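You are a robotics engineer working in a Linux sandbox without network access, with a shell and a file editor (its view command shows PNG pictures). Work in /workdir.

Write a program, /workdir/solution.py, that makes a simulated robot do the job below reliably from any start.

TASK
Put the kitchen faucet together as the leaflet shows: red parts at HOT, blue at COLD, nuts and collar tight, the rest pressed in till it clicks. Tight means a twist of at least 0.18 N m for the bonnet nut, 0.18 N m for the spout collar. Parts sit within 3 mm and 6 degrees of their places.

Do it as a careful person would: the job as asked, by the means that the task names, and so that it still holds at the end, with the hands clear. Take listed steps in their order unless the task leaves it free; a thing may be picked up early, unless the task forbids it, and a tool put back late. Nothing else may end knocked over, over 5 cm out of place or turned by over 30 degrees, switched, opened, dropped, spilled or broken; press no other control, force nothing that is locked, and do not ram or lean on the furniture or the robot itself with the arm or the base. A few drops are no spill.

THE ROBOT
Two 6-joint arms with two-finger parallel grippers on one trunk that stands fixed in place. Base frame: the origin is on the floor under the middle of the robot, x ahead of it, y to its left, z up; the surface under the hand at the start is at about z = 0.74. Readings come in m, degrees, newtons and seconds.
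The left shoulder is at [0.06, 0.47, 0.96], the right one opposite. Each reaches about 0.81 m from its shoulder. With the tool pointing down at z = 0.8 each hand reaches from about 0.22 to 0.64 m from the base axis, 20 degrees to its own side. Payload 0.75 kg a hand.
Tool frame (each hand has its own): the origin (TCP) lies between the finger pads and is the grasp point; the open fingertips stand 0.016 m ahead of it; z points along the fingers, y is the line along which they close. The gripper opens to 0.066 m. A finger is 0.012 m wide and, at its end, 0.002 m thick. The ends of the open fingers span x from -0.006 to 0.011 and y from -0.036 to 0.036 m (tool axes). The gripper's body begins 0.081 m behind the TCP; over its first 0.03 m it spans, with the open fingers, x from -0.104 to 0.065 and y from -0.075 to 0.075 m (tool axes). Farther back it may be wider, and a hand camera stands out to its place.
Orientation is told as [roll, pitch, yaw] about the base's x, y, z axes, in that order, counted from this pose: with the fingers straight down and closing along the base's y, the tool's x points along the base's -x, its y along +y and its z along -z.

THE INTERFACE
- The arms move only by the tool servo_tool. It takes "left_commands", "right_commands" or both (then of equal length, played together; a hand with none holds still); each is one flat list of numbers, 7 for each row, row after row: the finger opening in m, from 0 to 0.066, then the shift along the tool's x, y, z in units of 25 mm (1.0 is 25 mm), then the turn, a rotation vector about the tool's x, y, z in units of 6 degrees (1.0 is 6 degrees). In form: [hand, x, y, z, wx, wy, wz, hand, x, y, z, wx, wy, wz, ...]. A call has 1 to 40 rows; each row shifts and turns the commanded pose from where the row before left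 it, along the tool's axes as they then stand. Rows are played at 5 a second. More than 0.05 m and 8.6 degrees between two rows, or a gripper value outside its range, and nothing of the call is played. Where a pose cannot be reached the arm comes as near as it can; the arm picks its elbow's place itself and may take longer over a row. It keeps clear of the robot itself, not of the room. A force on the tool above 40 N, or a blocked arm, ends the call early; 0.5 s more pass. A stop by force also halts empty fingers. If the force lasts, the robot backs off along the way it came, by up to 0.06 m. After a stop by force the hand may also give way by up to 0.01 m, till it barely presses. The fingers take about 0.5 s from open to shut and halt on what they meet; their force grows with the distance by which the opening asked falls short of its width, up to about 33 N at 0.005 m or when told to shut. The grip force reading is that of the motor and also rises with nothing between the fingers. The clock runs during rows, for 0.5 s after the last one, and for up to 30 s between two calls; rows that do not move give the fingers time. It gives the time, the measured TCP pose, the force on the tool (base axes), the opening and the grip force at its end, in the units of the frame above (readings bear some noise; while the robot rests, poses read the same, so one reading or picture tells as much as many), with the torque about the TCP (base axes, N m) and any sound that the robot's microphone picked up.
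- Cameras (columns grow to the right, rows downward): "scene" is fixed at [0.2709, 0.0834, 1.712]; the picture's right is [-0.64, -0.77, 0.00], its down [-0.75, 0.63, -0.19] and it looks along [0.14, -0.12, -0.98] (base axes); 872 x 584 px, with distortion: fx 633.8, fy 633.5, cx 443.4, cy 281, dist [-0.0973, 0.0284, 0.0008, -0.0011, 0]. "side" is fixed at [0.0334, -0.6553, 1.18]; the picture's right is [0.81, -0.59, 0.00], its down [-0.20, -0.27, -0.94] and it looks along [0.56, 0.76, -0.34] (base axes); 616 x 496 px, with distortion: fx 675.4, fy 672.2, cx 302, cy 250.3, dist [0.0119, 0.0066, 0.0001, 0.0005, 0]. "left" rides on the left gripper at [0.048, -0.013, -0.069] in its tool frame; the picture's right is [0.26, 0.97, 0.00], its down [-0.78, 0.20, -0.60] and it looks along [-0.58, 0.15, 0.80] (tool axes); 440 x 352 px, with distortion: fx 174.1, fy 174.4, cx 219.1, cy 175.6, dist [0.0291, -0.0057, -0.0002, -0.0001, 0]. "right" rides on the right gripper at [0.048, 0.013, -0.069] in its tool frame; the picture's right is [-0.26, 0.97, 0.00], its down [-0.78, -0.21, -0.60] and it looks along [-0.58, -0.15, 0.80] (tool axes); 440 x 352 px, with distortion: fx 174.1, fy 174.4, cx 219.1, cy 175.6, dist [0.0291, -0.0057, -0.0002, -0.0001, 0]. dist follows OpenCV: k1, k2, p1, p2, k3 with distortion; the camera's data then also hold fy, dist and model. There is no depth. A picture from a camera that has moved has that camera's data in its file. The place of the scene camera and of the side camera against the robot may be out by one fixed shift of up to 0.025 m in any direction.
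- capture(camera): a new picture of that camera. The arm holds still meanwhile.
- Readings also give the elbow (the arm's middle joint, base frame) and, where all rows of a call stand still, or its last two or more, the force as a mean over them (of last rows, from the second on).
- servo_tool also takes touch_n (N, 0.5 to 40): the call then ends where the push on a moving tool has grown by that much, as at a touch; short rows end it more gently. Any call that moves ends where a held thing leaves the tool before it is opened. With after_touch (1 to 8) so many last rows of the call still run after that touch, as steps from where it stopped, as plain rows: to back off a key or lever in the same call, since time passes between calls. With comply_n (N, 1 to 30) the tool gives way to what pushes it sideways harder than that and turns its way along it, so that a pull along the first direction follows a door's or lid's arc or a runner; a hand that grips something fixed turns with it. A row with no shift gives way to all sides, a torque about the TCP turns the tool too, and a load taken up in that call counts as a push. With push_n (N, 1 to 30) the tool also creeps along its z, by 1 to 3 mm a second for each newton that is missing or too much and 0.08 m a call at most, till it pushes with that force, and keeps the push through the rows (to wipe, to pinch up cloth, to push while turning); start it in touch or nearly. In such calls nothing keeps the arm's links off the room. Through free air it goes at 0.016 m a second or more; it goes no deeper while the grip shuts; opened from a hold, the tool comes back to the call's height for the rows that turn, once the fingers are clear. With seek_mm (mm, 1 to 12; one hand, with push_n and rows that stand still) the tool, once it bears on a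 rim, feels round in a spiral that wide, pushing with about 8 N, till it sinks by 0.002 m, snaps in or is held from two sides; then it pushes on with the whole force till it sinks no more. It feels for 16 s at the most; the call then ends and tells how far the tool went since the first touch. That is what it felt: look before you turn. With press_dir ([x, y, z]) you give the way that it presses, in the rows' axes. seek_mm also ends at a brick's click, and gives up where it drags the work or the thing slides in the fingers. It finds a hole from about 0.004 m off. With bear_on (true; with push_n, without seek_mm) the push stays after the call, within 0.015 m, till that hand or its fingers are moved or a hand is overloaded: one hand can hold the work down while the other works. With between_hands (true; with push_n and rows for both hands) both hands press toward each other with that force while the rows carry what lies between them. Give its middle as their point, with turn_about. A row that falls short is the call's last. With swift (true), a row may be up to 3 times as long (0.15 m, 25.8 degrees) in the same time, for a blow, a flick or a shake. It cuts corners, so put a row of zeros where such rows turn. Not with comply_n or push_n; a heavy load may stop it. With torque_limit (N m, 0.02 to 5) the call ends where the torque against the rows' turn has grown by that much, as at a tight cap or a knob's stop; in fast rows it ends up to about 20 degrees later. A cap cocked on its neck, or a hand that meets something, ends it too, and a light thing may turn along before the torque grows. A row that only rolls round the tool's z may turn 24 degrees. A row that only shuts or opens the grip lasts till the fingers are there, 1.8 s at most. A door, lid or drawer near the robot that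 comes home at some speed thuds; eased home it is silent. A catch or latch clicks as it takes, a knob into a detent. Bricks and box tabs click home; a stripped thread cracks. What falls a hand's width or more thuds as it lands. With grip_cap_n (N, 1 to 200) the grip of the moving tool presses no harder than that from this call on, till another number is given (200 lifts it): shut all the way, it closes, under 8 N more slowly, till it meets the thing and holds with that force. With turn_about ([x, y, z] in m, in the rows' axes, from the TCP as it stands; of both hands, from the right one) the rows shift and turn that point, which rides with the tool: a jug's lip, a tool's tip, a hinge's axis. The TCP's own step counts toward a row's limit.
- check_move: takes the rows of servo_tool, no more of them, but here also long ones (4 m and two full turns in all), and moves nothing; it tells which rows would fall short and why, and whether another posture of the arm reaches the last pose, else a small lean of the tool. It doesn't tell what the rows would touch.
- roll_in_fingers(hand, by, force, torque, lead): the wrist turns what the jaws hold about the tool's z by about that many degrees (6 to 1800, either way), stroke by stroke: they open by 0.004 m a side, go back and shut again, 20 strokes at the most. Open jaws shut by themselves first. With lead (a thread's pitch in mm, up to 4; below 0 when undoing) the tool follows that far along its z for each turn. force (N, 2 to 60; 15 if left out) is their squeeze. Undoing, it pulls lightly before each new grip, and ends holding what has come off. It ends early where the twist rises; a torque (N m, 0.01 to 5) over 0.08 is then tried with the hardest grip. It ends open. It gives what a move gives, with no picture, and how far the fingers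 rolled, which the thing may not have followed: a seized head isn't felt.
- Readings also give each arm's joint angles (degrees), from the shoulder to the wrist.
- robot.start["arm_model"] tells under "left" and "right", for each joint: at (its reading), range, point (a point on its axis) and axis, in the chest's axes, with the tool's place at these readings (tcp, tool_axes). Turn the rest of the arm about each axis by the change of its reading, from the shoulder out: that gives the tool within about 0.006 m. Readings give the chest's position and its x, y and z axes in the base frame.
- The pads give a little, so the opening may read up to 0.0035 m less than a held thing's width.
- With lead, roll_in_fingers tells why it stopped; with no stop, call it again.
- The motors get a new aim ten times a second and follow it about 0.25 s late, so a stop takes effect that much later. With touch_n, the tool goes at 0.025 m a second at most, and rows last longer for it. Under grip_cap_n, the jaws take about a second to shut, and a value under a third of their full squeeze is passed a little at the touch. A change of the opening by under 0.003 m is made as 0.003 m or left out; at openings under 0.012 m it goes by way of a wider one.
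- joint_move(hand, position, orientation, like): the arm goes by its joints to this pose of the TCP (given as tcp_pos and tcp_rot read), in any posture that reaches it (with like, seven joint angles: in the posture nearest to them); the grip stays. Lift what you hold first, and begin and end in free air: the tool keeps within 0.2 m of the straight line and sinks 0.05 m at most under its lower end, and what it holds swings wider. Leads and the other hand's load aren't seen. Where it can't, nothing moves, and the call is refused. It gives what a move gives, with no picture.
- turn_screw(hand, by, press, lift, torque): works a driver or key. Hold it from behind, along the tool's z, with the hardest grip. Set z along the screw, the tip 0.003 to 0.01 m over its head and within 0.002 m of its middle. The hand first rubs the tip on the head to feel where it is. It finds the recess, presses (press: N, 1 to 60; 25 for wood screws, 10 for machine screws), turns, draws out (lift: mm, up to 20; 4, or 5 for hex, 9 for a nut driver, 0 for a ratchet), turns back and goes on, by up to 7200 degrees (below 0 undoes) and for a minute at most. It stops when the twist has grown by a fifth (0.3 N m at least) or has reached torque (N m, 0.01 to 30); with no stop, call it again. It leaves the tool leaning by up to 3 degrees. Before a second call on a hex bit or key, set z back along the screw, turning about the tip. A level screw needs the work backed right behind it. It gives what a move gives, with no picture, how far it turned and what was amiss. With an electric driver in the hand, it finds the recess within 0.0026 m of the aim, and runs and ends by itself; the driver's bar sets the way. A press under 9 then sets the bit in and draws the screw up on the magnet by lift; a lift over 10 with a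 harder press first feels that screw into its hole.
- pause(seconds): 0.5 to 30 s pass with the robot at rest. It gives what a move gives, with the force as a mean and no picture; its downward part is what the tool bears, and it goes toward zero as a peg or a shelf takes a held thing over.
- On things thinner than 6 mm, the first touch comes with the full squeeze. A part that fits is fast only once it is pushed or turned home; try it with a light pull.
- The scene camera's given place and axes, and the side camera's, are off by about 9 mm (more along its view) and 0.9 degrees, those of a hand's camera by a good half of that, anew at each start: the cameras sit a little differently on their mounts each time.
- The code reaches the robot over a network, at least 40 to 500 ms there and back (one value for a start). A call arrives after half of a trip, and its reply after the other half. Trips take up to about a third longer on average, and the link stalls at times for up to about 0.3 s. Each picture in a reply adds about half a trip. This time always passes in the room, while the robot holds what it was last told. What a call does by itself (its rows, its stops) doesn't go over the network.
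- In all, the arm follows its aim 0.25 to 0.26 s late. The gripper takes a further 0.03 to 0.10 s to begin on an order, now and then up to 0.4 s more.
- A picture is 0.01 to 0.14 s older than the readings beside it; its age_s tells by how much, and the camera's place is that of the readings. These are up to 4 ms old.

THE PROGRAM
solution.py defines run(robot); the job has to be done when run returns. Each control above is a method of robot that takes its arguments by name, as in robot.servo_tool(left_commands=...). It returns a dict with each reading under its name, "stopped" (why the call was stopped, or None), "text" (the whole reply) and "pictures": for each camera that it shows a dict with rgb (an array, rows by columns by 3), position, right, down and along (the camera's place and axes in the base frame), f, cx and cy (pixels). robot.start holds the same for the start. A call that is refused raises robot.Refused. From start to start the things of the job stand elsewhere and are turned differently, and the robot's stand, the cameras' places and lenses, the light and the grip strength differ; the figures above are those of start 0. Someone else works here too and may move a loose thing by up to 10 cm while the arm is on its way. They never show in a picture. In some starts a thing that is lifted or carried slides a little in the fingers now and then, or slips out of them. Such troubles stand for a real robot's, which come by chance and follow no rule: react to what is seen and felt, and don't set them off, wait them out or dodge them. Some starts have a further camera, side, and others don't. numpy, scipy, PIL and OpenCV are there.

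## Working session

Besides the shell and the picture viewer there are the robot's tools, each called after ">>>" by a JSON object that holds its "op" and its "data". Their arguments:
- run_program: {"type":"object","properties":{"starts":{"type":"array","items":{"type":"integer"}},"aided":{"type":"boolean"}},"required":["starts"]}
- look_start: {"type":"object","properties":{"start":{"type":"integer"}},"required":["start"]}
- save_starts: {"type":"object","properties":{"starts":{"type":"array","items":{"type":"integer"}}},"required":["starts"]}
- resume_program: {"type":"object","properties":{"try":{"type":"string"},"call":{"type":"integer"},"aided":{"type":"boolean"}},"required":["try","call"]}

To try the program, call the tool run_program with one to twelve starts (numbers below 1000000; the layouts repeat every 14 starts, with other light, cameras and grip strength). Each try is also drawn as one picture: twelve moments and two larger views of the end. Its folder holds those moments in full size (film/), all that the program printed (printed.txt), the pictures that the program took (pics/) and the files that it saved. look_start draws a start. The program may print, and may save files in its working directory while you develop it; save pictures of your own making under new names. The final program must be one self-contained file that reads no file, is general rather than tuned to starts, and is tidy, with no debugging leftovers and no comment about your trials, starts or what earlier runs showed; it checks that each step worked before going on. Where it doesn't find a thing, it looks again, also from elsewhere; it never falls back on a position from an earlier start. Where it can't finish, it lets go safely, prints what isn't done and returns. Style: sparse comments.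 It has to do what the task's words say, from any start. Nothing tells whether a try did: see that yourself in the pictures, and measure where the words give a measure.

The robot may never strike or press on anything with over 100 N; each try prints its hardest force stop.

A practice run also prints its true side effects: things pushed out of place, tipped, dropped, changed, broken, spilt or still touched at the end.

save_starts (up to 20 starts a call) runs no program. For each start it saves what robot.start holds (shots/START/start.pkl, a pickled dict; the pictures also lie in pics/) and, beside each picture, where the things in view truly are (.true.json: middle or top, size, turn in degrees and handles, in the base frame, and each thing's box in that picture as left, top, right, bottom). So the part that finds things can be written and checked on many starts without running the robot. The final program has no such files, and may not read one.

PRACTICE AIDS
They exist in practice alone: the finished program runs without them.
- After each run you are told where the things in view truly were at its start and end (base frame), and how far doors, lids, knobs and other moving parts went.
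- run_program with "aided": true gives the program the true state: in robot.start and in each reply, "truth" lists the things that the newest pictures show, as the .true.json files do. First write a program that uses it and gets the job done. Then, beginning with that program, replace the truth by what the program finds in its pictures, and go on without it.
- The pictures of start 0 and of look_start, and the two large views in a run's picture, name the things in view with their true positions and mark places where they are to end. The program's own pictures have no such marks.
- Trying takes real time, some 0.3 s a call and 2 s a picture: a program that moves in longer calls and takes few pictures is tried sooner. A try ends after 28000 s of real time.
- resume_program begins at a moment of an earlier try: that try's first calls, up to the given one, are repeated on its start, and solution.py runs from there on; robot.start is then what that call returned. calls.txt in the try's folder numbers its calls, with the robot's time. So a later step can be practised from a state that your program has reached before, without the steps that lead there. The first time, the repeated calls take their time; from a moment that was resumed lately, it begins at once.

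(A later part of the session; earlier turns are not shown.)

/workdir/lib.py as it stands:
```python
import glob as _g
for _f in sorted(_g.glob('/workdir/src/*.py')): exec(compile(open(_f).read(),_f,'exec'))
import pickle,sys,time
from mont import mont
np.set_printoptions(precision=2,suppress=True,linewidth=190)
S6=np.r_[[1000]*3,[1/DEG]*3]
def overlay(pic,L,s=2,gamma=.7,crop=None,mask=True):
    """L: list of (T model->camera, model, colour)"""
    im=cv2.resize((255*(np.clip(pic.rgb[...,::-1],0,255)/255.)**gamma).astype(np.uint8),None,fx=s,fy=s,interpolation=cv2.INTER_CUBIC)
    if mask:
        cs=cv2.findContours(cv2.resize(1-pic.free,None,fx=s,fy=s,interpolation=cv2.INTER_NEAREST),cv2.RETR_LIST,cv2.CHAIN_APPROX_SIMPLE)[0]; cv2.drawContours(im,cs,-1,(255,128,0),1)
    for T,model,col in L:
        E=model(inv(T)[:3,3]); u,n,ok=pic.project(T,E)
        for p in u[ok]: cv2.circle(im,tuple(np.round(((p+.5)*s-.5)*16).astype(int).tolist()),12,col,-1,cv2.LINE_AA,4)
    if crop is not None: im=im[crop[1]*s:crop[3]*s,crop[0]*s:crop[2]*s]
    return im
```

View /workdir/v/a.png

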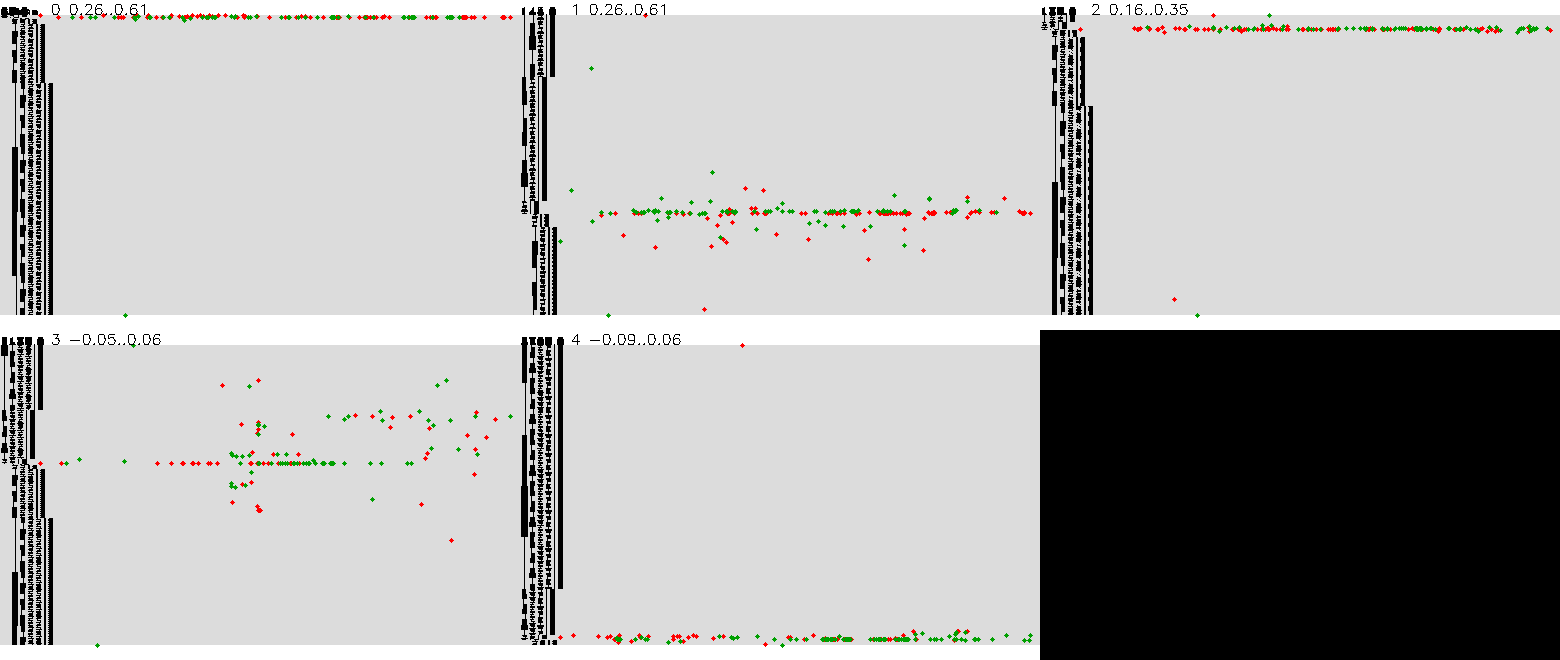

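```bash
cd /workdir; ls; wc -l src/*.py exp.py dev.py lib.py
```

```text
__pycache__
axes006.pkl
ba0.py
cams010.pkl
dev.py
devlib.py
exp.py
fauc.py
fr.pkl
kin.py
lg.py
lib.py
mont.py
o.sh
pics
plot.py
runs
sh.py
shots
solution.py
src
start0
t1.py
t10.py
t11.py
t12.py
t13.py
t14.py
t15.py
t16.py
t17.py
t18.py
t19.py
t2.py
t20.py
t21.py
t22.py
t23.py
t24.py
t25.py
t26.py
t3.py
t4.py
t5.py
t6.py
t6q.py
t7.py
t8.py
t9.py
trk.py
util.py
v
   71 src/a_geom.py
  196 src/b_vision.py
  230 src/c_models.py
  277 src/d_arm.py
   80 src/e_room.py
   89 exp.py
   47 dev.py
   16 lib.py
 1006 total
```

```bash
cd /workdir; cat src/a_geom.py src/b_vision.py
```

```text
import itertools

import cv2
import numpy as np
from numpy.linalg import inv, norm, solve
from scipy.spatial.transform import Rotation

MM, DEG = 1e-3, np.pi / 180
UP = np.array([0., 0., 1.])
DOWNWARD = np.diag([-1., 1., -1.])


# ---------------------------------------------------------------- geometry

def expm(v):
    return cv2.Rodrigues(np.asarray(v, float))[0]


def logm(R):
    return Rotation.from_matrix(R).as_rotvec()


def pose(p=(0, 0, 0), R=np.eye(3)):
    T = np.eye(4)
    T[:3, :3], T[:3, 3] = R, p
    return T


def twist(v):
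    return pose(v[:3], expm(v[3:]))


def untwist(T):
    return np.r_[T[:3, 3], logm(T[:3, :3])]


def upright(p, yaw=0.):
    return pose(p, expm(UP * yaw))


def apply(T, P):
    return np.asarray(P) @ T[:3, :3].T + T[:3, 3]


def adjoint(T):
    """Carries a small twist from T's own frame to the outer one."""
    R = T[:3, :3]
    return np.block([[R, np.cross(T[:3, 3], R.T).T], [np.zeros((3, 3)), R]])


def nearest_rotation(columns):
    u, _, v = np.linalg.svd(np.array(columns, float).T)
    return u @ v


def spread(mm, deg):
    """Covariance of a pose from its standard deviations."""
    return np.diag(np.r_[np.ones(3) * mm * MM, np.ones(3) * deg * DEG] ** 2)


def wrap(a, period=2 * np.pi):
    return (a + period / 2) % period - period / 2


def heading(a):
    return np.array([np.cos(a), np.sin(a), 0.])


def hand_pose(p, azimuth, lean=0.):
    """Tool pose with the fingers down, leaning toward the azimuth."""
    return pose(p, expm(UP * azimuth) @ expm([0, -lean, 0]) @ DOWNWARD)


# ---------------------------------------------------------------- edge fitting

ANY, RED, BLUE, BRASS, GREY, DARK, WHITE = range(7)
HUES = np.array([[0, 0, 0], [1, -.7, -.3], [-.8, 0, .8], [.45, .45, -.9], [-.8, 0, .8],
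                 [-.33, -.33, -.33], [.33, .33, .33]])


class Picture:
    def __init__(self, data):
        self.rgb = cv2.GaussianBlur(data["rgb"].astype(np.float32), (0, 0), .6)
        self.f = np.array([data["f"], data.get("fy", data["f"])])
        self.centre = np.array([data["cx"], data["cy"]])
        self.dist = np.array(data.get("dist", np.zeros(5)))
        self.T = pose(data["position"], nearest_rotation([data[k] for k in ("right", "down", "along")]))
        self.free = np.ones(self.rgb.shape[:2], np.uint8)

    def pixels(self, X):
        n = np.clip(X[..., :2] / np.maximum(X[..., 2:], 1e-4), -1.9, 1.9)
        x, y, k = n[..., 0], n[..., 1], self.dist
        r = x * x + y * y
        g = 1 + r * (k[0] + r * k[1])
        return np.stack([x * g + 2 * k[2] * x * y + k[3] * (r + 2 * x * x),
                         y * g + 2 * k[3] * x * y + k[2] * (r + 2 * y * y)], -1) * self.f + self.centre

    def shows(self, X, u):
        h, w = self.free.shape
        i, j = np.round(u[..., 1]).astype(int), np.round(u[..., 0]).astype(int)
        inside = (X[..., 2] > .008) & (i > 1) & (j > 1) & (i < h - 2) & (j < w - 2)
        return inside & (self.free[np.clip(i, 0, h - 1), np.clip(j, 0, w - 1)] > 0)

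    def sample(self, u, image=None):
        u = u.astype(np.float32)
        return cv2.remap(self.rgb if image is None else image, u[..., 0], u[..., 1],
                         cv2.INTER_LINEAR, borderMode=cv2.BORDER_REPLICATE)

    def cover(self, X, margin=3):
        """Marks the hull of points in the camera's frame as hidden."""
        hull = cv2.convexHull(np.round(self.pixels(X)).astype(np.int32))
        cv2.fillConvexPoly(self.free, hull, 0)
        cv2.polylines(self.free, [hull], True, 0, 2 * margin)

    def project(self, T, edges):
        """Pixels, outward normals and visibility of edge points."""
        P, tangent, outward, _ = edges
        X = apply(T, P)
        u = self.pixels(X)
        t, o = (self.pixels(apply(T, P + 1e-4 * d)) - u for d in (tangent, outward))
        n = np.c_[t[:, 1], -t[:, 0]] / (norm(t, axis=1)[:, None] + 1e-12)
        return u, n * np.where((n * o).sum(1) < 0, -1, 1)[:, None], self.shows(X, u)

    def probe(self, u, n, kind, reach):
        """Offset along each normal to the likeliest edge, and its weight."""
        s = np.arange(-reach - 1, reach + 1.01, .5)
        side = np.c_[-n[:, 1], n[:, 0]]
        line = sum(self.sample(u[:, None] + n[:, None] * s[:, None] + a * side[:, None]) for a in (-1, 0, 1)) / 3
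        light = line.mean(2)
        step = (line[:, :-2] - line[:, 2:]) / (light.mean(1)[:, None, None] + 15)
        tint = line / (light[..., None] + 10)
        along = lambda g: np.maximum(np.einsum("nsc,nc->ns", g, HUES[kind]), 0)
        e = np.where(np.isin(kind, (RED, BLUE, DARK, WHITE))[:, None], along(step), norm(step, axis=2) / 1.7)
        if reach > 2.5:
            e = np.where(((kind > ANY) & (kind < DARK))[:, None], along(tint[:, :-2] - tint[:, 2:]), e)
        peak = (e[:, 1:-1] >= e[:, :-2]) & (e[:, 1:-1] > e[:, 2:])
        score = peak * np.sqrt(e[:, 1:-1]) * np.exp(-(s[2:-2] / reach) ** 2)
        i, j = np.arange(len(u)), score.argmax(1) + 1
        a, b, c = e[i, j - 1], e[i, j], e[i, j + 1]
        offset = s[j + 1] + .5 * np.clip(.5 * (a - c) / np.minimum(a - 2 * b + c, -1e-9), -.5, .5)
        return offset, (score.max(1) > 0) * b ** 2 / (b ** 2 + .05 ** 2)


class Fit:
    """Fits a model's edges to views, given as pairs of a picture and its camera's pose.

    T is the model's pose and cov how far it may be off, in its own frame."""

    def __init__(self, views, model, T, cov, reaches=(4, 3, 2, 1.5, 1.5)):
        x, prior = np.zeros(6), inv(cov)
        self.T, self.info, self.quality, self.support = T, np.zeros((6, 6)), 0., 0.
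        for reach in reaches:
            found = [self.match(pic, inv(camera) @ T, x, model, reach) for pic, camera in views]
            found = [f for f in found if f]
            if not found:
                return
            misses = lambda x: np.concatenate([f[0](x) for f in found])
            weight = np.concatenate([f[1] for f in found])
            r, sigma, step = misses(x), max(.3, reach / 4), np.zeros(6)
            J = np.stack([(misses(x + e * 1e-5) - r) / 1e-5 for e in np.eye(6)], 1)
            for power in (1, 1, 2, 2):
                w = weight / (1 + ((r + J @ step) / sigma) ** 2) ** power / (2 * sigma) ** 2
                H = J.T @ (J * w[:, None])
                step = -solve(H + prior, J.T @ (w * r) + prior @ x)
            x = x + step
        hits = weight * (abs(misses(x)) < .8)
        self.T, self.info, self.quality, self.support = T @ twist(x), H, hits.mean(), hits.sum()
        self.cov, self.surprise = inv(H + prior), np.sqrt(x @ prior @ x)

    @staticmethod
    def match(pic, T, x, model, reach):
        edges = model(inv(T @ twist(x))[:3, 3])
        u, n, ok = pic.project(T @ twist(x), edges)
        if ok.sum() < 8:
            return None
        P, u, n = edges[0][ok], u[ok], n[ok]
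        offset, weight = pic.probe(u, n, edges[3][ok], reach)
        target = u + n * offset[:, None]
        return lambda x: ((pic.pixels(apply(T @ twist(x), P)) - target) * n).sum(1), weight


def survey(pic, T, model, moves, blur=1.5):
    """Edge evidence for a model at T in the camera's frame after each of the moves."""
    edges = model(inv(T)[:3, 3])
    n, kind = pic.project(T, edges)[1], edges[3]
    image = cv2.GaussianBlur(pic.rgb, (0, 0), blur)
    light = image.mean(2, keepdims=True) + 10
    field = np.dstack([image / light, np.log(light)])
    gx, gy = (cv2.Sobel(field, cv2.CV_32F, *d) / 8 for d in ((1, 0), (0, 1)))
    tinted = (kind > ANY) & (kind < DARK)
    mix = np.c_[HUES[kind] * tinted[:, None], np.where(kind == DARK, -.5, .5) * ~tinted]
    scores = []
    for chunk in np.array_split(T @ moves, len(moves) // 2000 + 1):
        X = edges[0] @ chunk[:, :3, :3].transpose(0, 2, 1) + chunk[:, None, :3, 3]
        u = pic.pixels(X)
        g = -((pic.sample(u, gx) * n[:, :1] + pic.sample(u, gy) * n[:, 1:]) * mix).sum(2)
        g = np.where(kind == ANY, abs(g) / 2, g) * pic.shows(X, u)
        scores.append(np.sqrt(np.clip(g, 0, .1)).sum(1))
    return np.concatenate(scores)


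def search(view, model, T, cov, moves, tries=5, blur=1.5, reaches=(6, 4, 3, 2, 1.5, 1.5)):
    """The best fit among the most promising of the moves."""
    scores, fits = survey(view[0], inv(view[1]) @ T, model, moves, blur), []
    for _ in range(tries):
        best = moves[scores.argmax()]
        fits.append(Fit([view], model, T @ best, cov, reaches))
        scores[(abs(moves - best)[:, :3] / [.06, .06, .06, .003]).max((1, 2)) < 1] = -1
    return max(fits, key=lambda f: f.support * f.quality)


def lattice(*ranges):
    """All moves by x, y, z and yaw from four lists."""
    x, y, z, a = (g.ravel() for g in np.meshgrid(*ranges))
    moves = np.tile(np.eye(4), (len(x), 1, 1))
    moves[:, :3, 3] = np.c_[x, y, z]
    moves[:, :2, :2] = np.c_[np.cos(a), -np.sin(a), np.sin(a), np.cos(a)].reshape(-1, 2, 2)
    return moves


def span(half, step):
    n = int(round(half / step))
    return np.arange(-n, n + 1) * step


# A model maps the eye's place to its visible edges: points, tangents, outward directions, kinds.

def segment(a, b, outward, kind, step=2 * MM):
    a, b = np.array(a, float), np.array(b, float)
    n = max(1, int(norm(b - a) / step + .437))
    P = a + (b - a) * (np.arange(n)[:, None] + .5) / n
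    return P, np.tile((b - a) / norm(b - a), (n, 1)), np.tile(outward, (n, 1)), np.full(n, kind)


def ring(centre, r, kind, n=32):
    a = np.arange(n) * 2 * np.pi / n
    out = np.c_[np.cos(a), np.sin(a), 0 * a]
    return centre + r * out, np.cross(UP, out), out, np.full(n, kind)


def flanks(centre, r, z0, z1, eye, kind):
    d = eye[:2] - centre[:2]
    if norm(d) < 1.1 * r:
        return []
    outs = [heading(np.arctan2(d[1], d[0]) + s * np.arccos(r / norm(d))) for s in (1, -1)]
    return [segment(centre + r * o + z0 * UP, centre + r * o + z1 * UP, o, kind) for o in outs]


def joined(pieces):
    return [np.concatenate(x) for x in zip(*pieces)]


def placed(T, edges):
    return apply(T, edges[0]), edges[1] @ T[:3, :3].T, edges[2] @ T[:3, :3].T, edges[3]


def behind_cylinder(P, eye, centre, r, z0, z1):
    d, q = eye - P + 1e-9, P - centre
    a, b, c = (d[:, :2] ** 2).sum(1), (q * d)[:, :2].sum(1), (q[:, :2] ** 2).sum(1) - r * r
    root = np.sqrt(np.maximum(b * b - a * c, 0))
    ends = np.sort((np.array([z0, z1]) - q[:, 2:]) / d[:, 2:])
    return np.minimum(np.minimum((root - b) / a, ends[:, 1]), 1) > np.maximum(np.maximum(-(root + b) / a, ends[:, 0]), 0)


def behind_box(P, eye, low, high):
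    a, b = ((np.array(c) - P) / (eye - P + 1e-9) for c in (low, high))
    return np.minimum(np.maximum(a, b).min(1), 1) > np.maximum(np.minimum(a, b).max(1), 0)
```

```bash
cd /workdir; cat src/c_models.py
```

```text
# ---------------------------------------------------------------- shapes

TABLE, SLAB, DECK, PORT_TOP = .74, .7908, .8098, .835
HOT, MIDDLE, COLD = (np.array([0, y, 0.]) for y in (.1016, 0, -.1016))
PORTS = [(HOT, 13.95 * MM, 10.13 * MM), (MIDDLE, 15.45 * MM, 12.2 * MM), (COLD, 13.95 * MM, 10.13 * MM)]


def rectangle(x0, x1, y0, y1, z):
    corners = np.array([(x0, y0, z), (x1, y0, z), (x1, y1, z), (x0, y1, z)])
    for a, b in zip(corners, np.roll(corners, 1, 0)):
        yield a, b, (a + b) / 2 - corners.mean(0)


def faucet_body(eye):
    pieces = []
    for a, b, out in rectangle(-.0643, .0643, -.159, .159, SLAB):
        drop = .02 * UP * ((eye - a) @ out > 0)
        pieces.append(segment(a - drop, b - drop, out / 20 - drop, GREY, 5 * MM))
    for s, kind in ((1, RED), (-1, BLUE)):
        pieces += [segment(*side, kind, 2.5 * MM) for side in rectangle(-.05875, -.03673, s * .0766, s * .1266, SLAB)]
    for centre, outer, bore in PORTS:
        top = centre + PORT_TOP * UP
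        rim = ring(top, outer, BRASS)
        rim[3][rim[2] @ (eye - top) > outer] = ANY
        pieces += [rim, ring(top, bore, ANY)] + flanks(centre, outer, DECK + .003, PORT_TOP - .002, eye, BRASS)
    edges = joined(pieces)
    hidden = behind_box(edges[0], eye, (-.031, -.135, SLAB), (.031, .135, DECK + MM))
    for centre, outer, _ in PORTS:
        hidden |= behind_cylinder(edges[0], eye, centre, outer - .4 * MM, SLAB, PORT_TOP - .4 * MM)
    return [e[~hidden] for e in edges]


def finger_section(width, side, back):
    """Corners of a finger's cross-section, so many mm behind its tip."""
    front, rear = 8.33 + .2 * back, -1.5 - .359 * back
    inner, outer = (side * (width / 2 / MM + y) for y in (.101 * back, 1.71 + .448 * back))
    return np.c_[[front, front, rear, rear], [inner, outer, outer, inner], np.full(4, 15.8 - back)] * MM


def fingers(width):
    def model(eye):
        pieces = []
        for side in (1, -1):
            tip, near, far = (finger_section(width, side, back) for back in (0, 22, 45))
            faces = side * np.cross(near - tip, np.roll(tip, -1, 0) - tip)
            faces /= norm(faces, axis=1)[:, None]
            seen = ((eye - tip) * faces).sum(1) > 0
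            for i in range(4):
                if seen[i] != seen[i - 1]:
                    pieces.append(segment(tip[i], (near if i in (1, 2) else far)[i], faces[i] + faces[i - 1], DARK, 1.5 * MM))
                if seen[i]:
                    pieces.append(segment(tip[i], tip[(i + 1) % 4], UP, DARK))
        return joined(pieces)
    return model


def gripper_hulls(width):
    for side in (1, -1):
        yield np.r_[finger_section(width, side, 0), finger_section(width, side, 72)]
        yield np.array([(x, side * (width / 2 + y), z) for x in (-.03, .021)
                        for y, z in ((.008, -.036), (.026, -.036), (.036, -.05), (.036, -.075), (.01, -.075))])
    yield np.array(list(itertools.product((-.1, .0), (-.075, .075), (-.069, -.072))))


def grid(low, high, step):
    return np.array(list(itertools.product(*(np.linspace(a, b, int((b - a) / step) + 2) for a, b in zip(low, high)))))


GRIPPER_BODY = np.concatenate([grid(*box) for box in (
    ((-30, -76, -105), (26, 76, -80), 14), ((-116, -26, -137), (-60, 26, -96), 14), ((-60, -16, -135), (-30, 16, -105), 17),
    ((26, -27, -92), (66, 27, -62), 14), ((-35, -35, -230), (35, 35, -105), 24))]) * MM


def gripper_points(width):
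    blades = [finger_section(width, side, back) for side in (1, -1) for back in (0, 4, 9, 15, 22, 30, 40, 50)]
    knuckle = grid((-.03, width / 2 + .008, -.075), (.021, width / 2 + .032, -.042), .018)
    return np.concatenate([GRIPPER_BODY, knuckle, knuckle * [1, -1, 1], *blades, *((b + np.roll(b, 1, 0)) / 2 for b in blades)])


def outside(excess):
    """Signed distance from a box, given how far a point exceeds it along each axis."""
    return norm(np.maximum(excess, 0), axis=-1) + np.minimum(excess.max(-1), 0)


def box_distance(P, low, high):
    return outside(np.maximum(np.array(low) - P, P - high))


def cylinder_distance(P, r, z0, z1):
    return outside(np.c_[norm(P[:, :2], axis=1) - r, np.maximum(z0 - P[:, 2], P[:, 2] - z1)])


NEAR, ROUND, FAR = 1, 0, -1


class Part:
    """A round part, in mm from its foot: solids (radius, from, to), rims (radius, height, kind, side)
    and walls (radius, from, to, kind)."""

    period = 0.

    def __init__(self, name, solids, rims, walls=()):
        self.name, self.solids = name, np.array(solids) * MM
        self.rims = [(r * MM, z * MM, kind, side) for r, z, kind, side in rims]
        self.walls = [(r * MM, z0 * MM, z1 * MM, kind) for r, z0, z1, kind in walls]
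        self.radius, _, self.height = self.solids.max(0)
        self.points = np.concatenate(self.hulls())

    def pieces(self, eye):
        for r, z, kind, side in self.rims:
            rim = ring(z * UP, r, kind, 16 + 2 * int(r / MM))
            yield [e[side * (rim[2] @ eye - r) >= 0] for e in rim]
        for r, z0, z1, kind in self.walls:
            yield from flanks(np.zeros(3), r, z0, z1, eye, kind)

    def hides(self, P, eye):
        return np.any([behind_cylinder(P, eye, np.zeros(3), r - .5 * MM, z0, z1 - 1.5 * MM) for r, z0, z1 in self.solids], 0)

    def hulls(self):
        return [np.r_[ring(z0 * UP, r, 0, 12)[0], ring(z1 * UP, r, 0, 12)[0]] for r, z0, z1 in self.solids]

    def distance(self, P):
        return np.min([cylinder_distance(P, *solid) for solid in self.solids], 0)

    def __call__(self, eye):
        edges = joined(self.pieces(eye))
        seen = ~self.hides(edges[0], eye)
        return [e[seen] for e in edges]


class Handle(Part):
    period = np.pi / 2
    balls = [23.7 * MM * heading(a) + 22 * MM * UP for a in np.arange(4) * np.pi / 2]

    def pieces(self, eye):
        yield from super().pieces(eye)
        for ball in self.balls:
            out = ball * [1, 1, 0] / norm(ball[:2])
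            across = np.cross(out, eye - ball) / norm(np.cross(out, eye - ball))
            for side in (across, -across):
                yield segment(ball - .012 * out + .0028 * side, ball - .005 * out + .0028 * side, side, GREY, 1.5 * MM)
            along = np.cross(eye - ball, across) / norm(eye - ball)
            a = np.radians(np.arange(-120, 121, 24))[:, None]
            rim = np.cos(a) * along + np.sin(a) * across
            yield ball + .0048 * rim, np.cos(a) * across - np.sin(a) * along, rim, np.full(len(a), GREY)

    def hulls(self):
        cube = np.array(list(itertools.product((-.005, .005), repeat=3)))
        return super().hulls() + [np.r_[ball + cube, ball * [0, 0, 1] + cube] for ball in self.balls]

    def distance(self, P):
        return np.minimum(super().distance(P), cylinder_distance(P, .029, .017, .027))


class Spout(Part):
    """The gooseneck, with its outlet toward -x."""

    period, tube, bend, shoulder, outlet = 2 * np.pi, 8.9 * MM, .055, .153, np.array([-.11, 0, 0])

    def __init__(self, name, lowest):
        a = np.linspace(0, np.pi, 50)[:, None]
        rise = np.arange(lowest, self.shoulder, .003)[:, None]
        self.line = np.r_[rise * UP, self.bend * (np.cos(a) - 1) * [1, 0, 0] + (self.shoulder + self.bend * np.sin(a)) * UP,
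                          self.outlet + np.arange(.15, .14, -.003)[:, None] * UP]
        super().__init__(name, [(8.9, 0, 217)], [])

    def pieces(self, eye):
        along = np.gradient(self.line, axis=0)
        along /= norm(along, axis=1)[:, None]
        toward = eye - self.line
        toward -= along * (toward * along).sum(1)[:, None]
        far = norm(toward, axis=1)[:, None]
        k = np.minimum(self.tube / far, .9)
        for side in (1, -1):
            out = (side * np.cross(along, toward) * np.sqrt(1 - k * k) + k * toward) / far
            yield self.line + self.tube * out, along, out, np.full(len(out), ANY)
        yield from flanks(self.outlet, .0108, .122, .138, eye, ANY)

    def hides(self, P, eye):
        return np.zeros(len(P), bool)

    def hulls(self):
        line = np.r_[np.zeros((1, 3)), self.line[::5], [self.outlet + .13 * UP]]
        ball = np.r_[np.eye(3), -np.eye(3)] * .011
        return [np.r_[a + ball, b + ball] for a, b in zip(line, line[1:])]

    def distance(self, P):
        x, z = P[:, 0] + self.bend, P[:, 2] - self.shoulder
        legs = np.minimum(np.hypot(x - self.bend, np.maximum(-P[:, 2], 0)), np.hypot(x + self.bend, np.maximum(.128 - P[:, 2], 0)))
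        return np.hypot(np.where(z > 0, np.hypot(x, z) - self.bend, legs), P[:, 1]) - .011


class Board:
    """A wooden block that parts come in."""

    period = 2 * np.pi

    def __init__(self, name, low, high):
        self.name, self.low, self.high = name, np.array(low) * MM, np.array(high) * MM

    def distance(self, P):
        return box_distance(P, self.low, self.high)

    def __call__(self, eye):
        return joined(segment(*side, ANY, 5 * MM) for side in rectangle(*np.c_[self.low, self.high][:2].ravel(), self.high[2]))


def cartridge(name, colour):
    return Part(name, [(10, 0, 25), (12.45, 25, 28), (8.2, 28, 40), (3.9, 40, 56)],
                [(3.25, 56, ANY, ROUND), (8, 38.4, colour, FAR), (8.2, 28, colour, NEAR), (3.9, 40, ANY, NEAR),
                 (12.45, 28, ANY, ROUND), (12.45, 25, ANY, NEAR)],
                [(3.9, 41, 55, ANY), (8.2, 29, 38, colour), (10, 15, 24, ANY)])


def button(name, colour):
    return Part(name, [(3.5, 0, 5), (9.3, 5, 15)], [(9, 14, colour, FAR), (9, 5, colour, NEAR)], [(9.1, 6, 13, colour)])


RED_CARTRIDGE, BLUE_CARTRIDGE = cartridge("red cartridge", RED), cartridge("blue cartridge", BLUE)
RED_BUTTON, BLUE_BUTTON = button("red button", RED), button("blue button", BLUE)
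NUT = Part("bonnet nut", [(17, 16, 18.2), (18.9, 0, 16)],
           [(17, 18.2, ANY, ROUND), (8.55, 16.8, ANY, ROUND), (18.9, 1.2, BRASS, NEAR)], [(18.9, 2, 15, BRASS)])
COLLAR = Part("spout collar", [(18.5, 23, 25.1), (20.4, 0, 23)], [(18.45, 25.1, GREY, ROUND), (9.72, 23.95, ANY, ROUND)])
HANDLE = Handle("cross handle", [(14.5, 0, 6), (11, 6, 32.1)], [(11, 32.1, GREY, ROUND), (4.5, 31.3, ANY, ROUND)])
BUSHING = Part("spout bushing", [(12, 0, 20), (13.6, 20, 29)],
               [(13.5, 29, WHITE, FAR), (13.3, 29, ANY, NEAR), (9.1, 29, DARK, ROUND), (13.6, 20, ANY, NEAR)], [(13.6, 21, 28, ANY)])
SPOUT = Spout("spout", .05)
SPOUT_BOARD, CARTRIDGE_BOARD = Board("spout board", (-95, -36, 0), (95, 36, 44)), Board("cartridge board", (-102, -40, 0), (102, 40, 18))
```

```bash
cd /workdir; cat src/d_arm.py src/e_room.py
```

```text
# ---------------------------------------------------------------- one arm

class Trouble(Exception):
    pass


JOINTS = [0, 1, 3, 4, 5, 6]
OPEN = .066
SAG = np.array([.14, 1.03, .65, -.08, -.03, .09]) * DEG
FRICTION = np.array([.2, .68, .34, .15, .08, .28]) * DEG
STIFFNESS = np.array([45, 255, 210, 10, 40, 10.])
CALIBRATION_PRIOR = 1 / np.r_[.03, .03, .003, [2.5 * DEG] * 6, [6 * MM] * 3, [.5 * DEG] * 3] ** 2
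VIEW_NOISE = spread(.35, .12)


class Arm:
    """Moves one arm in the faucet's frame, calibrated by what its camera sees."""

    def __init__(self, robot, side):
        self.robot, self.side, self.sign = robot, side, 1 if side == "left" else -1
        start, model = robot.start, robot.start["arm_model"][side]
        chest = pose(start["chest position"], nearest_rotation(start["chest axes"]))
        self.zero = np.radians(model["at"])[JOINTS]
        self.limits = np.radians(model["range"])[JOINTS] + np.array([4, -4]) * DEG
        self.points = apply(chest, np.array(model["point"])[JOINTS])
        axes = np.array(model["axis"])[JOINTS] @ chest[:3, :3].T
        self.axes = axes / norm(axes, axis=1)[:, None]
        self.rest = chest @ pose(model["tcp"], nearest_rotation(model["tool_axes"]))
        self.base, self.errors, self.sightings = np.eye(4), np.zeros(15), []
        self.cov, self.fix = np.diag(1 / CALIBRATION_PRIOR), np.eye(4)
        self.read(start)
        self.mount = inv(self.chain(self.q)[0]) @ Picture(start["pictures"][side]).T
        self.finger_fit = self.thing = self.held = None
        self.opening, self.sag, self.drift, self.rub = OPEN, SAG.copy(), np.zeros(6), np.zeros(6)
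        self.aim, self.load = self.q - SAG, np.zeros(6)

    # Kinematics

    def chain(self, q):
        """Tool pose and Jacobian in the base frame, as the motors reckon them."""
        T, points, axes = np.eye(4), [], []
        for point, axis, turn in zip(self.points, self.axes, q - self.zero):
            points.append(apply(T, point))
            axes.append(T[:3, :3] @ axis)
            R = expm(axis * turn)
            T = T @ pose(point - R @ point, R)
        T, axes = T @ self.rest, np.array(axes)
        return T, np.r_[np.cross(axes, T[:3, 3] - np.array(points)).T, axes.T]

    def forward(self, q):
        """True tool pose and Jacobian in the faucet's frame."""
        T, J = self.chain(q + self.errors[3:9])
        B = self.fix @ pose(self.errors[:3]) @ self.base
        return B @ T, np.kron(np.eye(2), B[:3, :3]) @ J

    @property
    def tool(self):
        return self.forward(self.q)[0]

    @property
    def eye(self):
        return self.mount @ twist(self.errors[9:])

    def azimuth(self, p):
        d = p - apply(pose(self.errors[:3]) @ self.base, self.points[1])
        return np.arctan2(d[1], d[0])

    def inverse(self, goal, seed=None):
        """Joint angles for a tool pose, or None if it's out of easy reach."""
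        q = seed
        if seed is None:
            q = np.array([0, 25, 75, 0, 70, 0]) * DEG
            q[0] = self.azimuth(self.forward(q)[0][:3, 3]) - self.azimuth(goal[:3, 3])
            turn = self.forward(q)[0][:3, :3].T @ goal[:3, 1]
            q[5] = np.arctan2(turn[0], turn[1])
        for _ in range(25):
            T, J = self.forward(q)
            e = np.r_[goal[:3, 3] - T[:3, 3], logm(goal[:3, :3] @ T[:3, :3].T)]
            if abs(e).max() < 2e-5:
                q = wrap(q)
                inside = ((q > self.limits[:, 0]) & (q < self.limits[:, 1])).all()
                return q if inside and q[2] > 24 * DEG and q[4] > 12 * DEG and abs(q[3]) < 80 * DEG else None
            step = solve(J.T @ J + 1e-6 * np.eye(6), J.T @ e)
            q = q + step / max(1, abs(step).max() / .4)
        return None

    # Motion

    def read(self, reply):
        get = lambda name: np.array(reply[f"{self.side}_{name}"], float)
        q = np.radians(get("joint angles"))[JOINTS]
        T, J = self.chain(q)
        R = Rotation.from_euler("xyz", get("tcp_rot"), degrees=True).as_matrix() @ DOWNWARD
        e, w = np.r_[get("tcp_pos") - T[:3, 3], logm(R @ T[:3, :3].T)], np.repeat([100., 1.], 3)
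        self.q = q + solve(J.T * w @ J + np.eye(6), J.T * w @ e)
        self.width, self.squeeze = float(get("width")), float(get("gripper_force"))
        self.force = self.base[:3, :3] @ get("mean force" if f"{self.side}_mean force" in reply else "force")
        self.torque = self.base[:3, :3] @ get("wrist_torque")
        self.reply = reply

    def play(self, aims, opening=None, rest=1, **options):
        """Sends joint aims as rows of the tool's steps. Tells whether all of them ran."""
        self.opening = self.opening if opening is None else float(np.clip(opening, 0, OPEN))
        rows, before = [], self.chain(self.aim)[0]
        for aim in [*aims, *[aims[-1] if len(aims) else self.aim] * rest]:
            after = self.chain(aim)[0]
            step = untwist(inv(before) @ after)
            n = int(max(norm(step[:3]) / .049, norm(step[3:]) / (8.4 * DEG))) + 1
            for i in range(n):
                shift = expm(-step[3:] * i / n) @ step[:3] / n
                rows.append(([self.opening, *(shift / .025), *(step[3:] / n / (6 * DEG))], aim))
            before = after
        for i in range(0, len(rows), 40):
            numbers = [round(float(x), 6) for row, _ in rows[i:i + 40] for x in row]
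            reply = self.robot.servo_tool(**{self.side + "_commands": numbers}, **options)
            self.read(reply)
            self.aim = rows[i:i + 40][-1][1]
            if reply["stopped"] or any("out of reach" in key for key in reply):
                self.forget()
                return False
        return True

    def forget(self):
        """Takes the command to lie where the arm would rest by itself."""
        self.drift, self.rub, self.load = np.zeros((3, 6))
        self.aim = self.q - self.sag

    def jump(self, q):
        """Goes to joint angles through free air, which also pins down the command."""
        self.sag, self.drift, self.rub = SAG.copy(), np.zeros(6), np.zeros(6)
        self.aim = q - SAG
        T = self.chain(self.aim)[0]
        angles = Rotation.from_matrix(T[:3, :3] @ DOWNWARD).as_euler("xyz", degrees=True)
        self.read(self.robot.joint_move(hand=self.side, position=T[:3, 3].tolist(), orientation=angles.tolist(),
                                        like=np.insert(np.degrees(self.aim), 2, 0).tolist()))

    def follow(self, path, load=None, tip=(0, 0, 0), **options):
        """Runs through joint angles, leading each joint by its sag and friction.

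        In contact, the load is the force and moment that a point of the tool is to end up exerting."""
        aims, last, before = [], self.q, self.load
        self.load = np.zeros(6) if load is None else np.r_[load, 0, 0, 0][:6]
        path = list(path) + [path[-1]] * (int(norm((self.load - before)[:3]) / 4) + 1 - len(path))
        for i, q in enumerate(path):
            self.rub = np.clip(self.rub + (q - last) / (.04 * DEG), -1, 1)
            lead = np.zeros(6)
            if load is None:
                self.drift = self.drift * np.exp(-abs(q - last) / (3 * DEG))
            else:
                T, J = self.forward(q)
                wrench = before + (self.load - before) * (i + 1) / len(path)
                lead = (adjoint(pose(-T[:3, :3] @ tip)) @ J).T @ wrench / STIFFNESS
                self.rub = np.where(abs(q - last) < .5 * DEG, np.clip(self.rub + lead / (.1 * DEG), -1, 1), self.rub)
            aims.append(q - self.sag - self.drift * (load is None) + FRICTION * self.rub + lead)
            last = q
        done = self.play(aims, **options)
        if done and load is None:
            self.drift = self.q - self.aim + FRICTION * self.rub - self.sag
            self.sag, self.drift = self.sag + .2 * self.drift, .8 * self.drift
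        return done

    def route(self, goal, pace=.035, start=None):
        """Joint angles along a straight line to a tool pose, eased at both ends."""
        start = self.q if start is None else start
        end, here = self.inverse(goal), self.forward(start)[0]
        if end is None:
            raise Trouble(f"the {self.side} hand can't reach {goal[:3, 3].round(3)}")
        n = int(1.5 * max(norm(goal[:3, 3] - here[:3, 3]) / pace, abs(end - start).max() / (8 * DEG))) + 1
        path = []
        for s in np.arange(1, n + 1) / n:
            s = s * s * (3 - 2 * s)
            guess = start + s * (end - start)
            q = self.inverse(pose(here[:3, 3] + s * (goal[:3, 3] - here[:3, 3]), self.forward(guess)[0][:3, :3]), guess)
            path.append(guess if q is None else q)
        return path

    def move(self, goal, pace=.035, **options):
        return self.follow(self.route(goal, pace), **options)

    def miss(self, goal, tip=(0, 0, 0)):
        """How far a point of the tool, and the tool's turn, fall short of a pose."""
        T = self.tool
        return np.r_[apply(goal, tip) - apply(T, tip), logm(goal[:3, :3] @ T[:3, :3].T)]

    def settle(self, goal, tip=(0, 0, 0), within=.7 * MM, tries=6):
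        """Creeps up on a pose, mostly with the big joints, which take finer steps."""
        weight = 1 / np.array([.2 * MM, .2 * MM, .6 * MM, .5 * DEG, .5 * DEG, DEG]) ** 2
        for _ in range(tries):
            e = self.miss(goal, tip)
            if norm(e[:2]) < within and abs(e[2]) < 2 * within and norm(e[3:]) < DEG:
                return True
            T, J = self.forward(self.q)
            J = adjoint(pose(-T[:3, :3] @ tip)) @ J
            cost = 1 / (np.array([1, 1, 1, .5, .5, .7]) * DEG) ** 2
            for _ in range(2):
                step = solve(J.T * weight @ J + np.diag(cost), J.T * weight @ e)
                idle = abs(step) < np.array([.04, .07, .05, .3, .3, .4]) * DEG
                cost[idle] = 1e12
            self.follow([self.q + step * ~idle], rest=1)
        return False

    def grip(self, opening, **options):
        self.play([], opening, rest=3, **options)

    # Sight

    def look(self):
        pic = Picture(self.robot.capture(camera=self.side)["pictures"][self.side])
        pic.T = self.tool @ self.eye
        for hull in gripper_hulls(self.width):
            pic.cover(apply(inv(self.eye), hull))
        return pic

    def find_fingers(self):
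        """Places the camera against the open fingers."""
        pic = self.look()
        pic.free[:] = 1
        moves = lattice(span(.014, .002), span(.014, .002), span(.018, .002), [0])
        fit = search((pic, self.mount), fingers(self.width), np.eye(4), spread(4, .5), moves, 4)
        if fit.quality < .7:
            return False
        eye = inv(fit.T) @ self.mount
        self.finger_fit = eye, inv(inv(adjoint(eye).T @ fit.info @ adjoint(eye) + np.eye(6)) + spread(.2, .15))
        self.calibrate()
        return True

    def camera_jacobian(self, q):
        T, J = self.forward(q)
        back = adjoint(inv(self.eye)) @ np.kron(np.eye(2), T[:3, :3].T)
        return T @ self.eye, np.c_[back[:, :3], back @ J, np.eye(6)]

    def calibrate(self):
        """Solves for the base's shift, the joints' offsets and the camera's mounting."""
        self.fix = np.eye(4)
        for _ in range(3):
            terms = []
            for q, seen, weight in self.sightings:
                camera, J = self.camera_jacobian(q)
                terms.append((untwist(inv(seen) @ camera), J, weight))
            if self.finger_fit:
                terms.append((untwist(inv(self.finger_fit[0]) @ self.eye), np.eye(15)[9:], self.finger_fit[1]))
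            step = np.zeros(15)
            for robust in (0, .1, .1, .1):
                A, b = np.diag(CALIBRATION_PRIOR), CALIBRATION_PRIOR * self.errors
                for e, J, W in terms:
                    left = e + J @ step
                    JW = J.T @ W / (1 + robust * left @ W @ left)
                    A, b = A + JW @ J, b + JW @ e
                step = -solve(A, b)
            self.errors, self.cov = self.errors + step, inv(A)
            if abs(step).max() < 5e-4:
                break

    def register(self, pic, model=faucet_body):
        """Refines the calibration, and the picture's pose, by the faucet in it."""
        J = adjoint(pic.T) @ self.camera_jacobian(self.q)[1]
        cov = J @ self.cov @ J.T + 4 * adjoint(pic.T) @ VIEW_NOISE @ adjoint(pic.T).T
        near = adjoint(pose(-SLAB * UP))[:3]
        doubt = np.sqrt(np.diag(near @ cov @ near.T).max())
        if doubt > 3 * MM:
            wide = span(min(3 * doubt, .052), .004)
            moves = lattice(wide, wide, [0], span(8 * DEG, 2 * DEG))
            fit = search((pic, pic.T), model, np.eye(4), 2 * cov, moves, reaches=(9, 6, 4, 3, 2, 1.5, 1.5))
        else:
            fit = Fit([(pic, pic.T)], model, np.eye(4), 2 * cov)
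        if fit.quality < .5 or fit.support < 40:
            return False
        seen = inv(fit.T) @ pic.T
        weight = inv(inv(adjoint(seen).T @ fit.info @ adjoint(seen) + np.eye(6)) + VIEW_NOISE)
        self.sightings.append((self.q, seen, weight))
        self.calibrate()
        camera = self.tool @ self.eye
        pic.T = camera @ twist(VIEW_NOISE @ weight @ untwist(inv(camera) @ seen))
        self.fix = pic.T @ inv(camera)
        return True


# ---------------------------------------------------------------- the work area

class Thing:
    def __init__(self, shape, T, fitted=False):
        self.shape, self.T, self.fitted = shape, T, fitted

    @property
    def p(self):
        return self.T[:3, 3]


class Room:
    """What stands where, in the faucet's frame."""

    def __init__(self):
        self.things = []

    def faucet(self, eye):
        """The edges of the faucet as far as it's built."""
        fitted = [(t.shape, t.T, apply(inv(t.T), eye)) for t in self.things if t.fitted and t.shape is not SPOUT]
        edges = joined([faucet_body(eye)] + [placed(T, shape(near)) for shape, T, near in fitted])
        seen = np.ones(len(edges[0]), bool)
        for shape, T, near in fitted:
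            seen &= ~shape.hides(apply(inv(T), edges[0]), near)
        return [e[seen] for e in edges]

    def gap(self, P, skip=()):
        """The least distance from points to the furniture and the things."""
        leaflet = np.c_[.11 + .4 * (P[:, 2] - TABLE) - P[:, 0], abs(P[:, 1] - .07) - .26, P[:, 2] - 1.02]
        gaps = [P[:, 2].min() - TABLE, outside(leaflet).min(), box_distance(P, (-.0643, -.159, 0), (.0643, .159, SLAB)).min(),
                box_distance(P, (-.031, -.135, 0), (.031, .135, DECK)).min()]
        gaps += [cylinder_distance(P - centre, outer, 0, PORT_TOP).min() for centre, outer, _ in PORTS]
        for thing in self.things:
            near = P[norm(P - thing.p, axis=1) < (.3 if thing.shape.period > np.pi else .11)]
            if thing not in skip and len(near):
                gaps.append(thing.shape.distance(apply(inv(thing.T), near)).min())
        return min(gaps)

    def travel(self, arm, goal, opening=None, margin=.025):
        """Takes a hand to a pose by a way that keeps clear of everything."""
        body = gripper_points(max(arm.width, opening or 0))
        if arm.thing:
            body = np.r_[body, apply(arm.held, arm.thing.shape.points)]
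        gap = lambda T: self.gap(apply(T, body), [arm.thing])
        ends, best = [(T[:3, 3], gap(T)) for T in (arm.tool, goal)], (-np.inf, None)
        if arm.inverse(goal) is None:
            raise Trouble(f"the {arm.side} hand can't reach {goal[:3, 3].round(3)}")
        for stops in self.detours(arm, goal):
            if any(arm.inverse(stop) is None for stop in stops):
                continue
            path, slack = [arm.q], np.inf
            for stop in stops + [goal]:
                path += arm.route(stop, start=path[-1])
            for a, b in zip(path, path[1:]):
                for T in (arm.forward((a + b) / 2)[0], arm.forward(b)[0]):
                    slack = min(slack, gap(T) - min(margin, *(g + .15 * norm(T[:3, 3] - p) for p, g in ends)))
                if slack < best[0]:
                    break
            best = max(best, (slack, path[1:]), key=lambda b: b[0])
            if slack > -.002:
                break
        if best[0] < -.015:
            raise Trouble(f"no free way for the {arm.side} hand to {goal[:3, 3].round(3)}")
        return arm.follow(best[1], opening=opening)

    @staticmethod
    def detours(arm, goal):
        """Lists of stops on the way to a pose, the shorter ones first."""
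        def over(T, z, back):
            stop = pose(-back * heading(arm.azimuth(T[:3, 3])) + max(0, z - T[2, 3]) * UP) @ T
            return [stop] if norm(stop - T) > .005 else []

        here, ways = arm.tool, [[]]
        for z, back in itertools.product(np.arange(.86, 1.15, .04), (0, .05, .1)):
            hub = hand_pose([-.21, arm.sign * .12, z], -arm.sign * 10 * DEG)
            ways += [over(here, z, back) + via + over(goal, z, back) for via in ([], [hub])]
        length = lambda way: norm(np.diff([T[:3, 3] for T in [here, *way, goal]], axis=0), axis=1).sum() + .02 * len(way)
        return sorted(ways, key=length)
```

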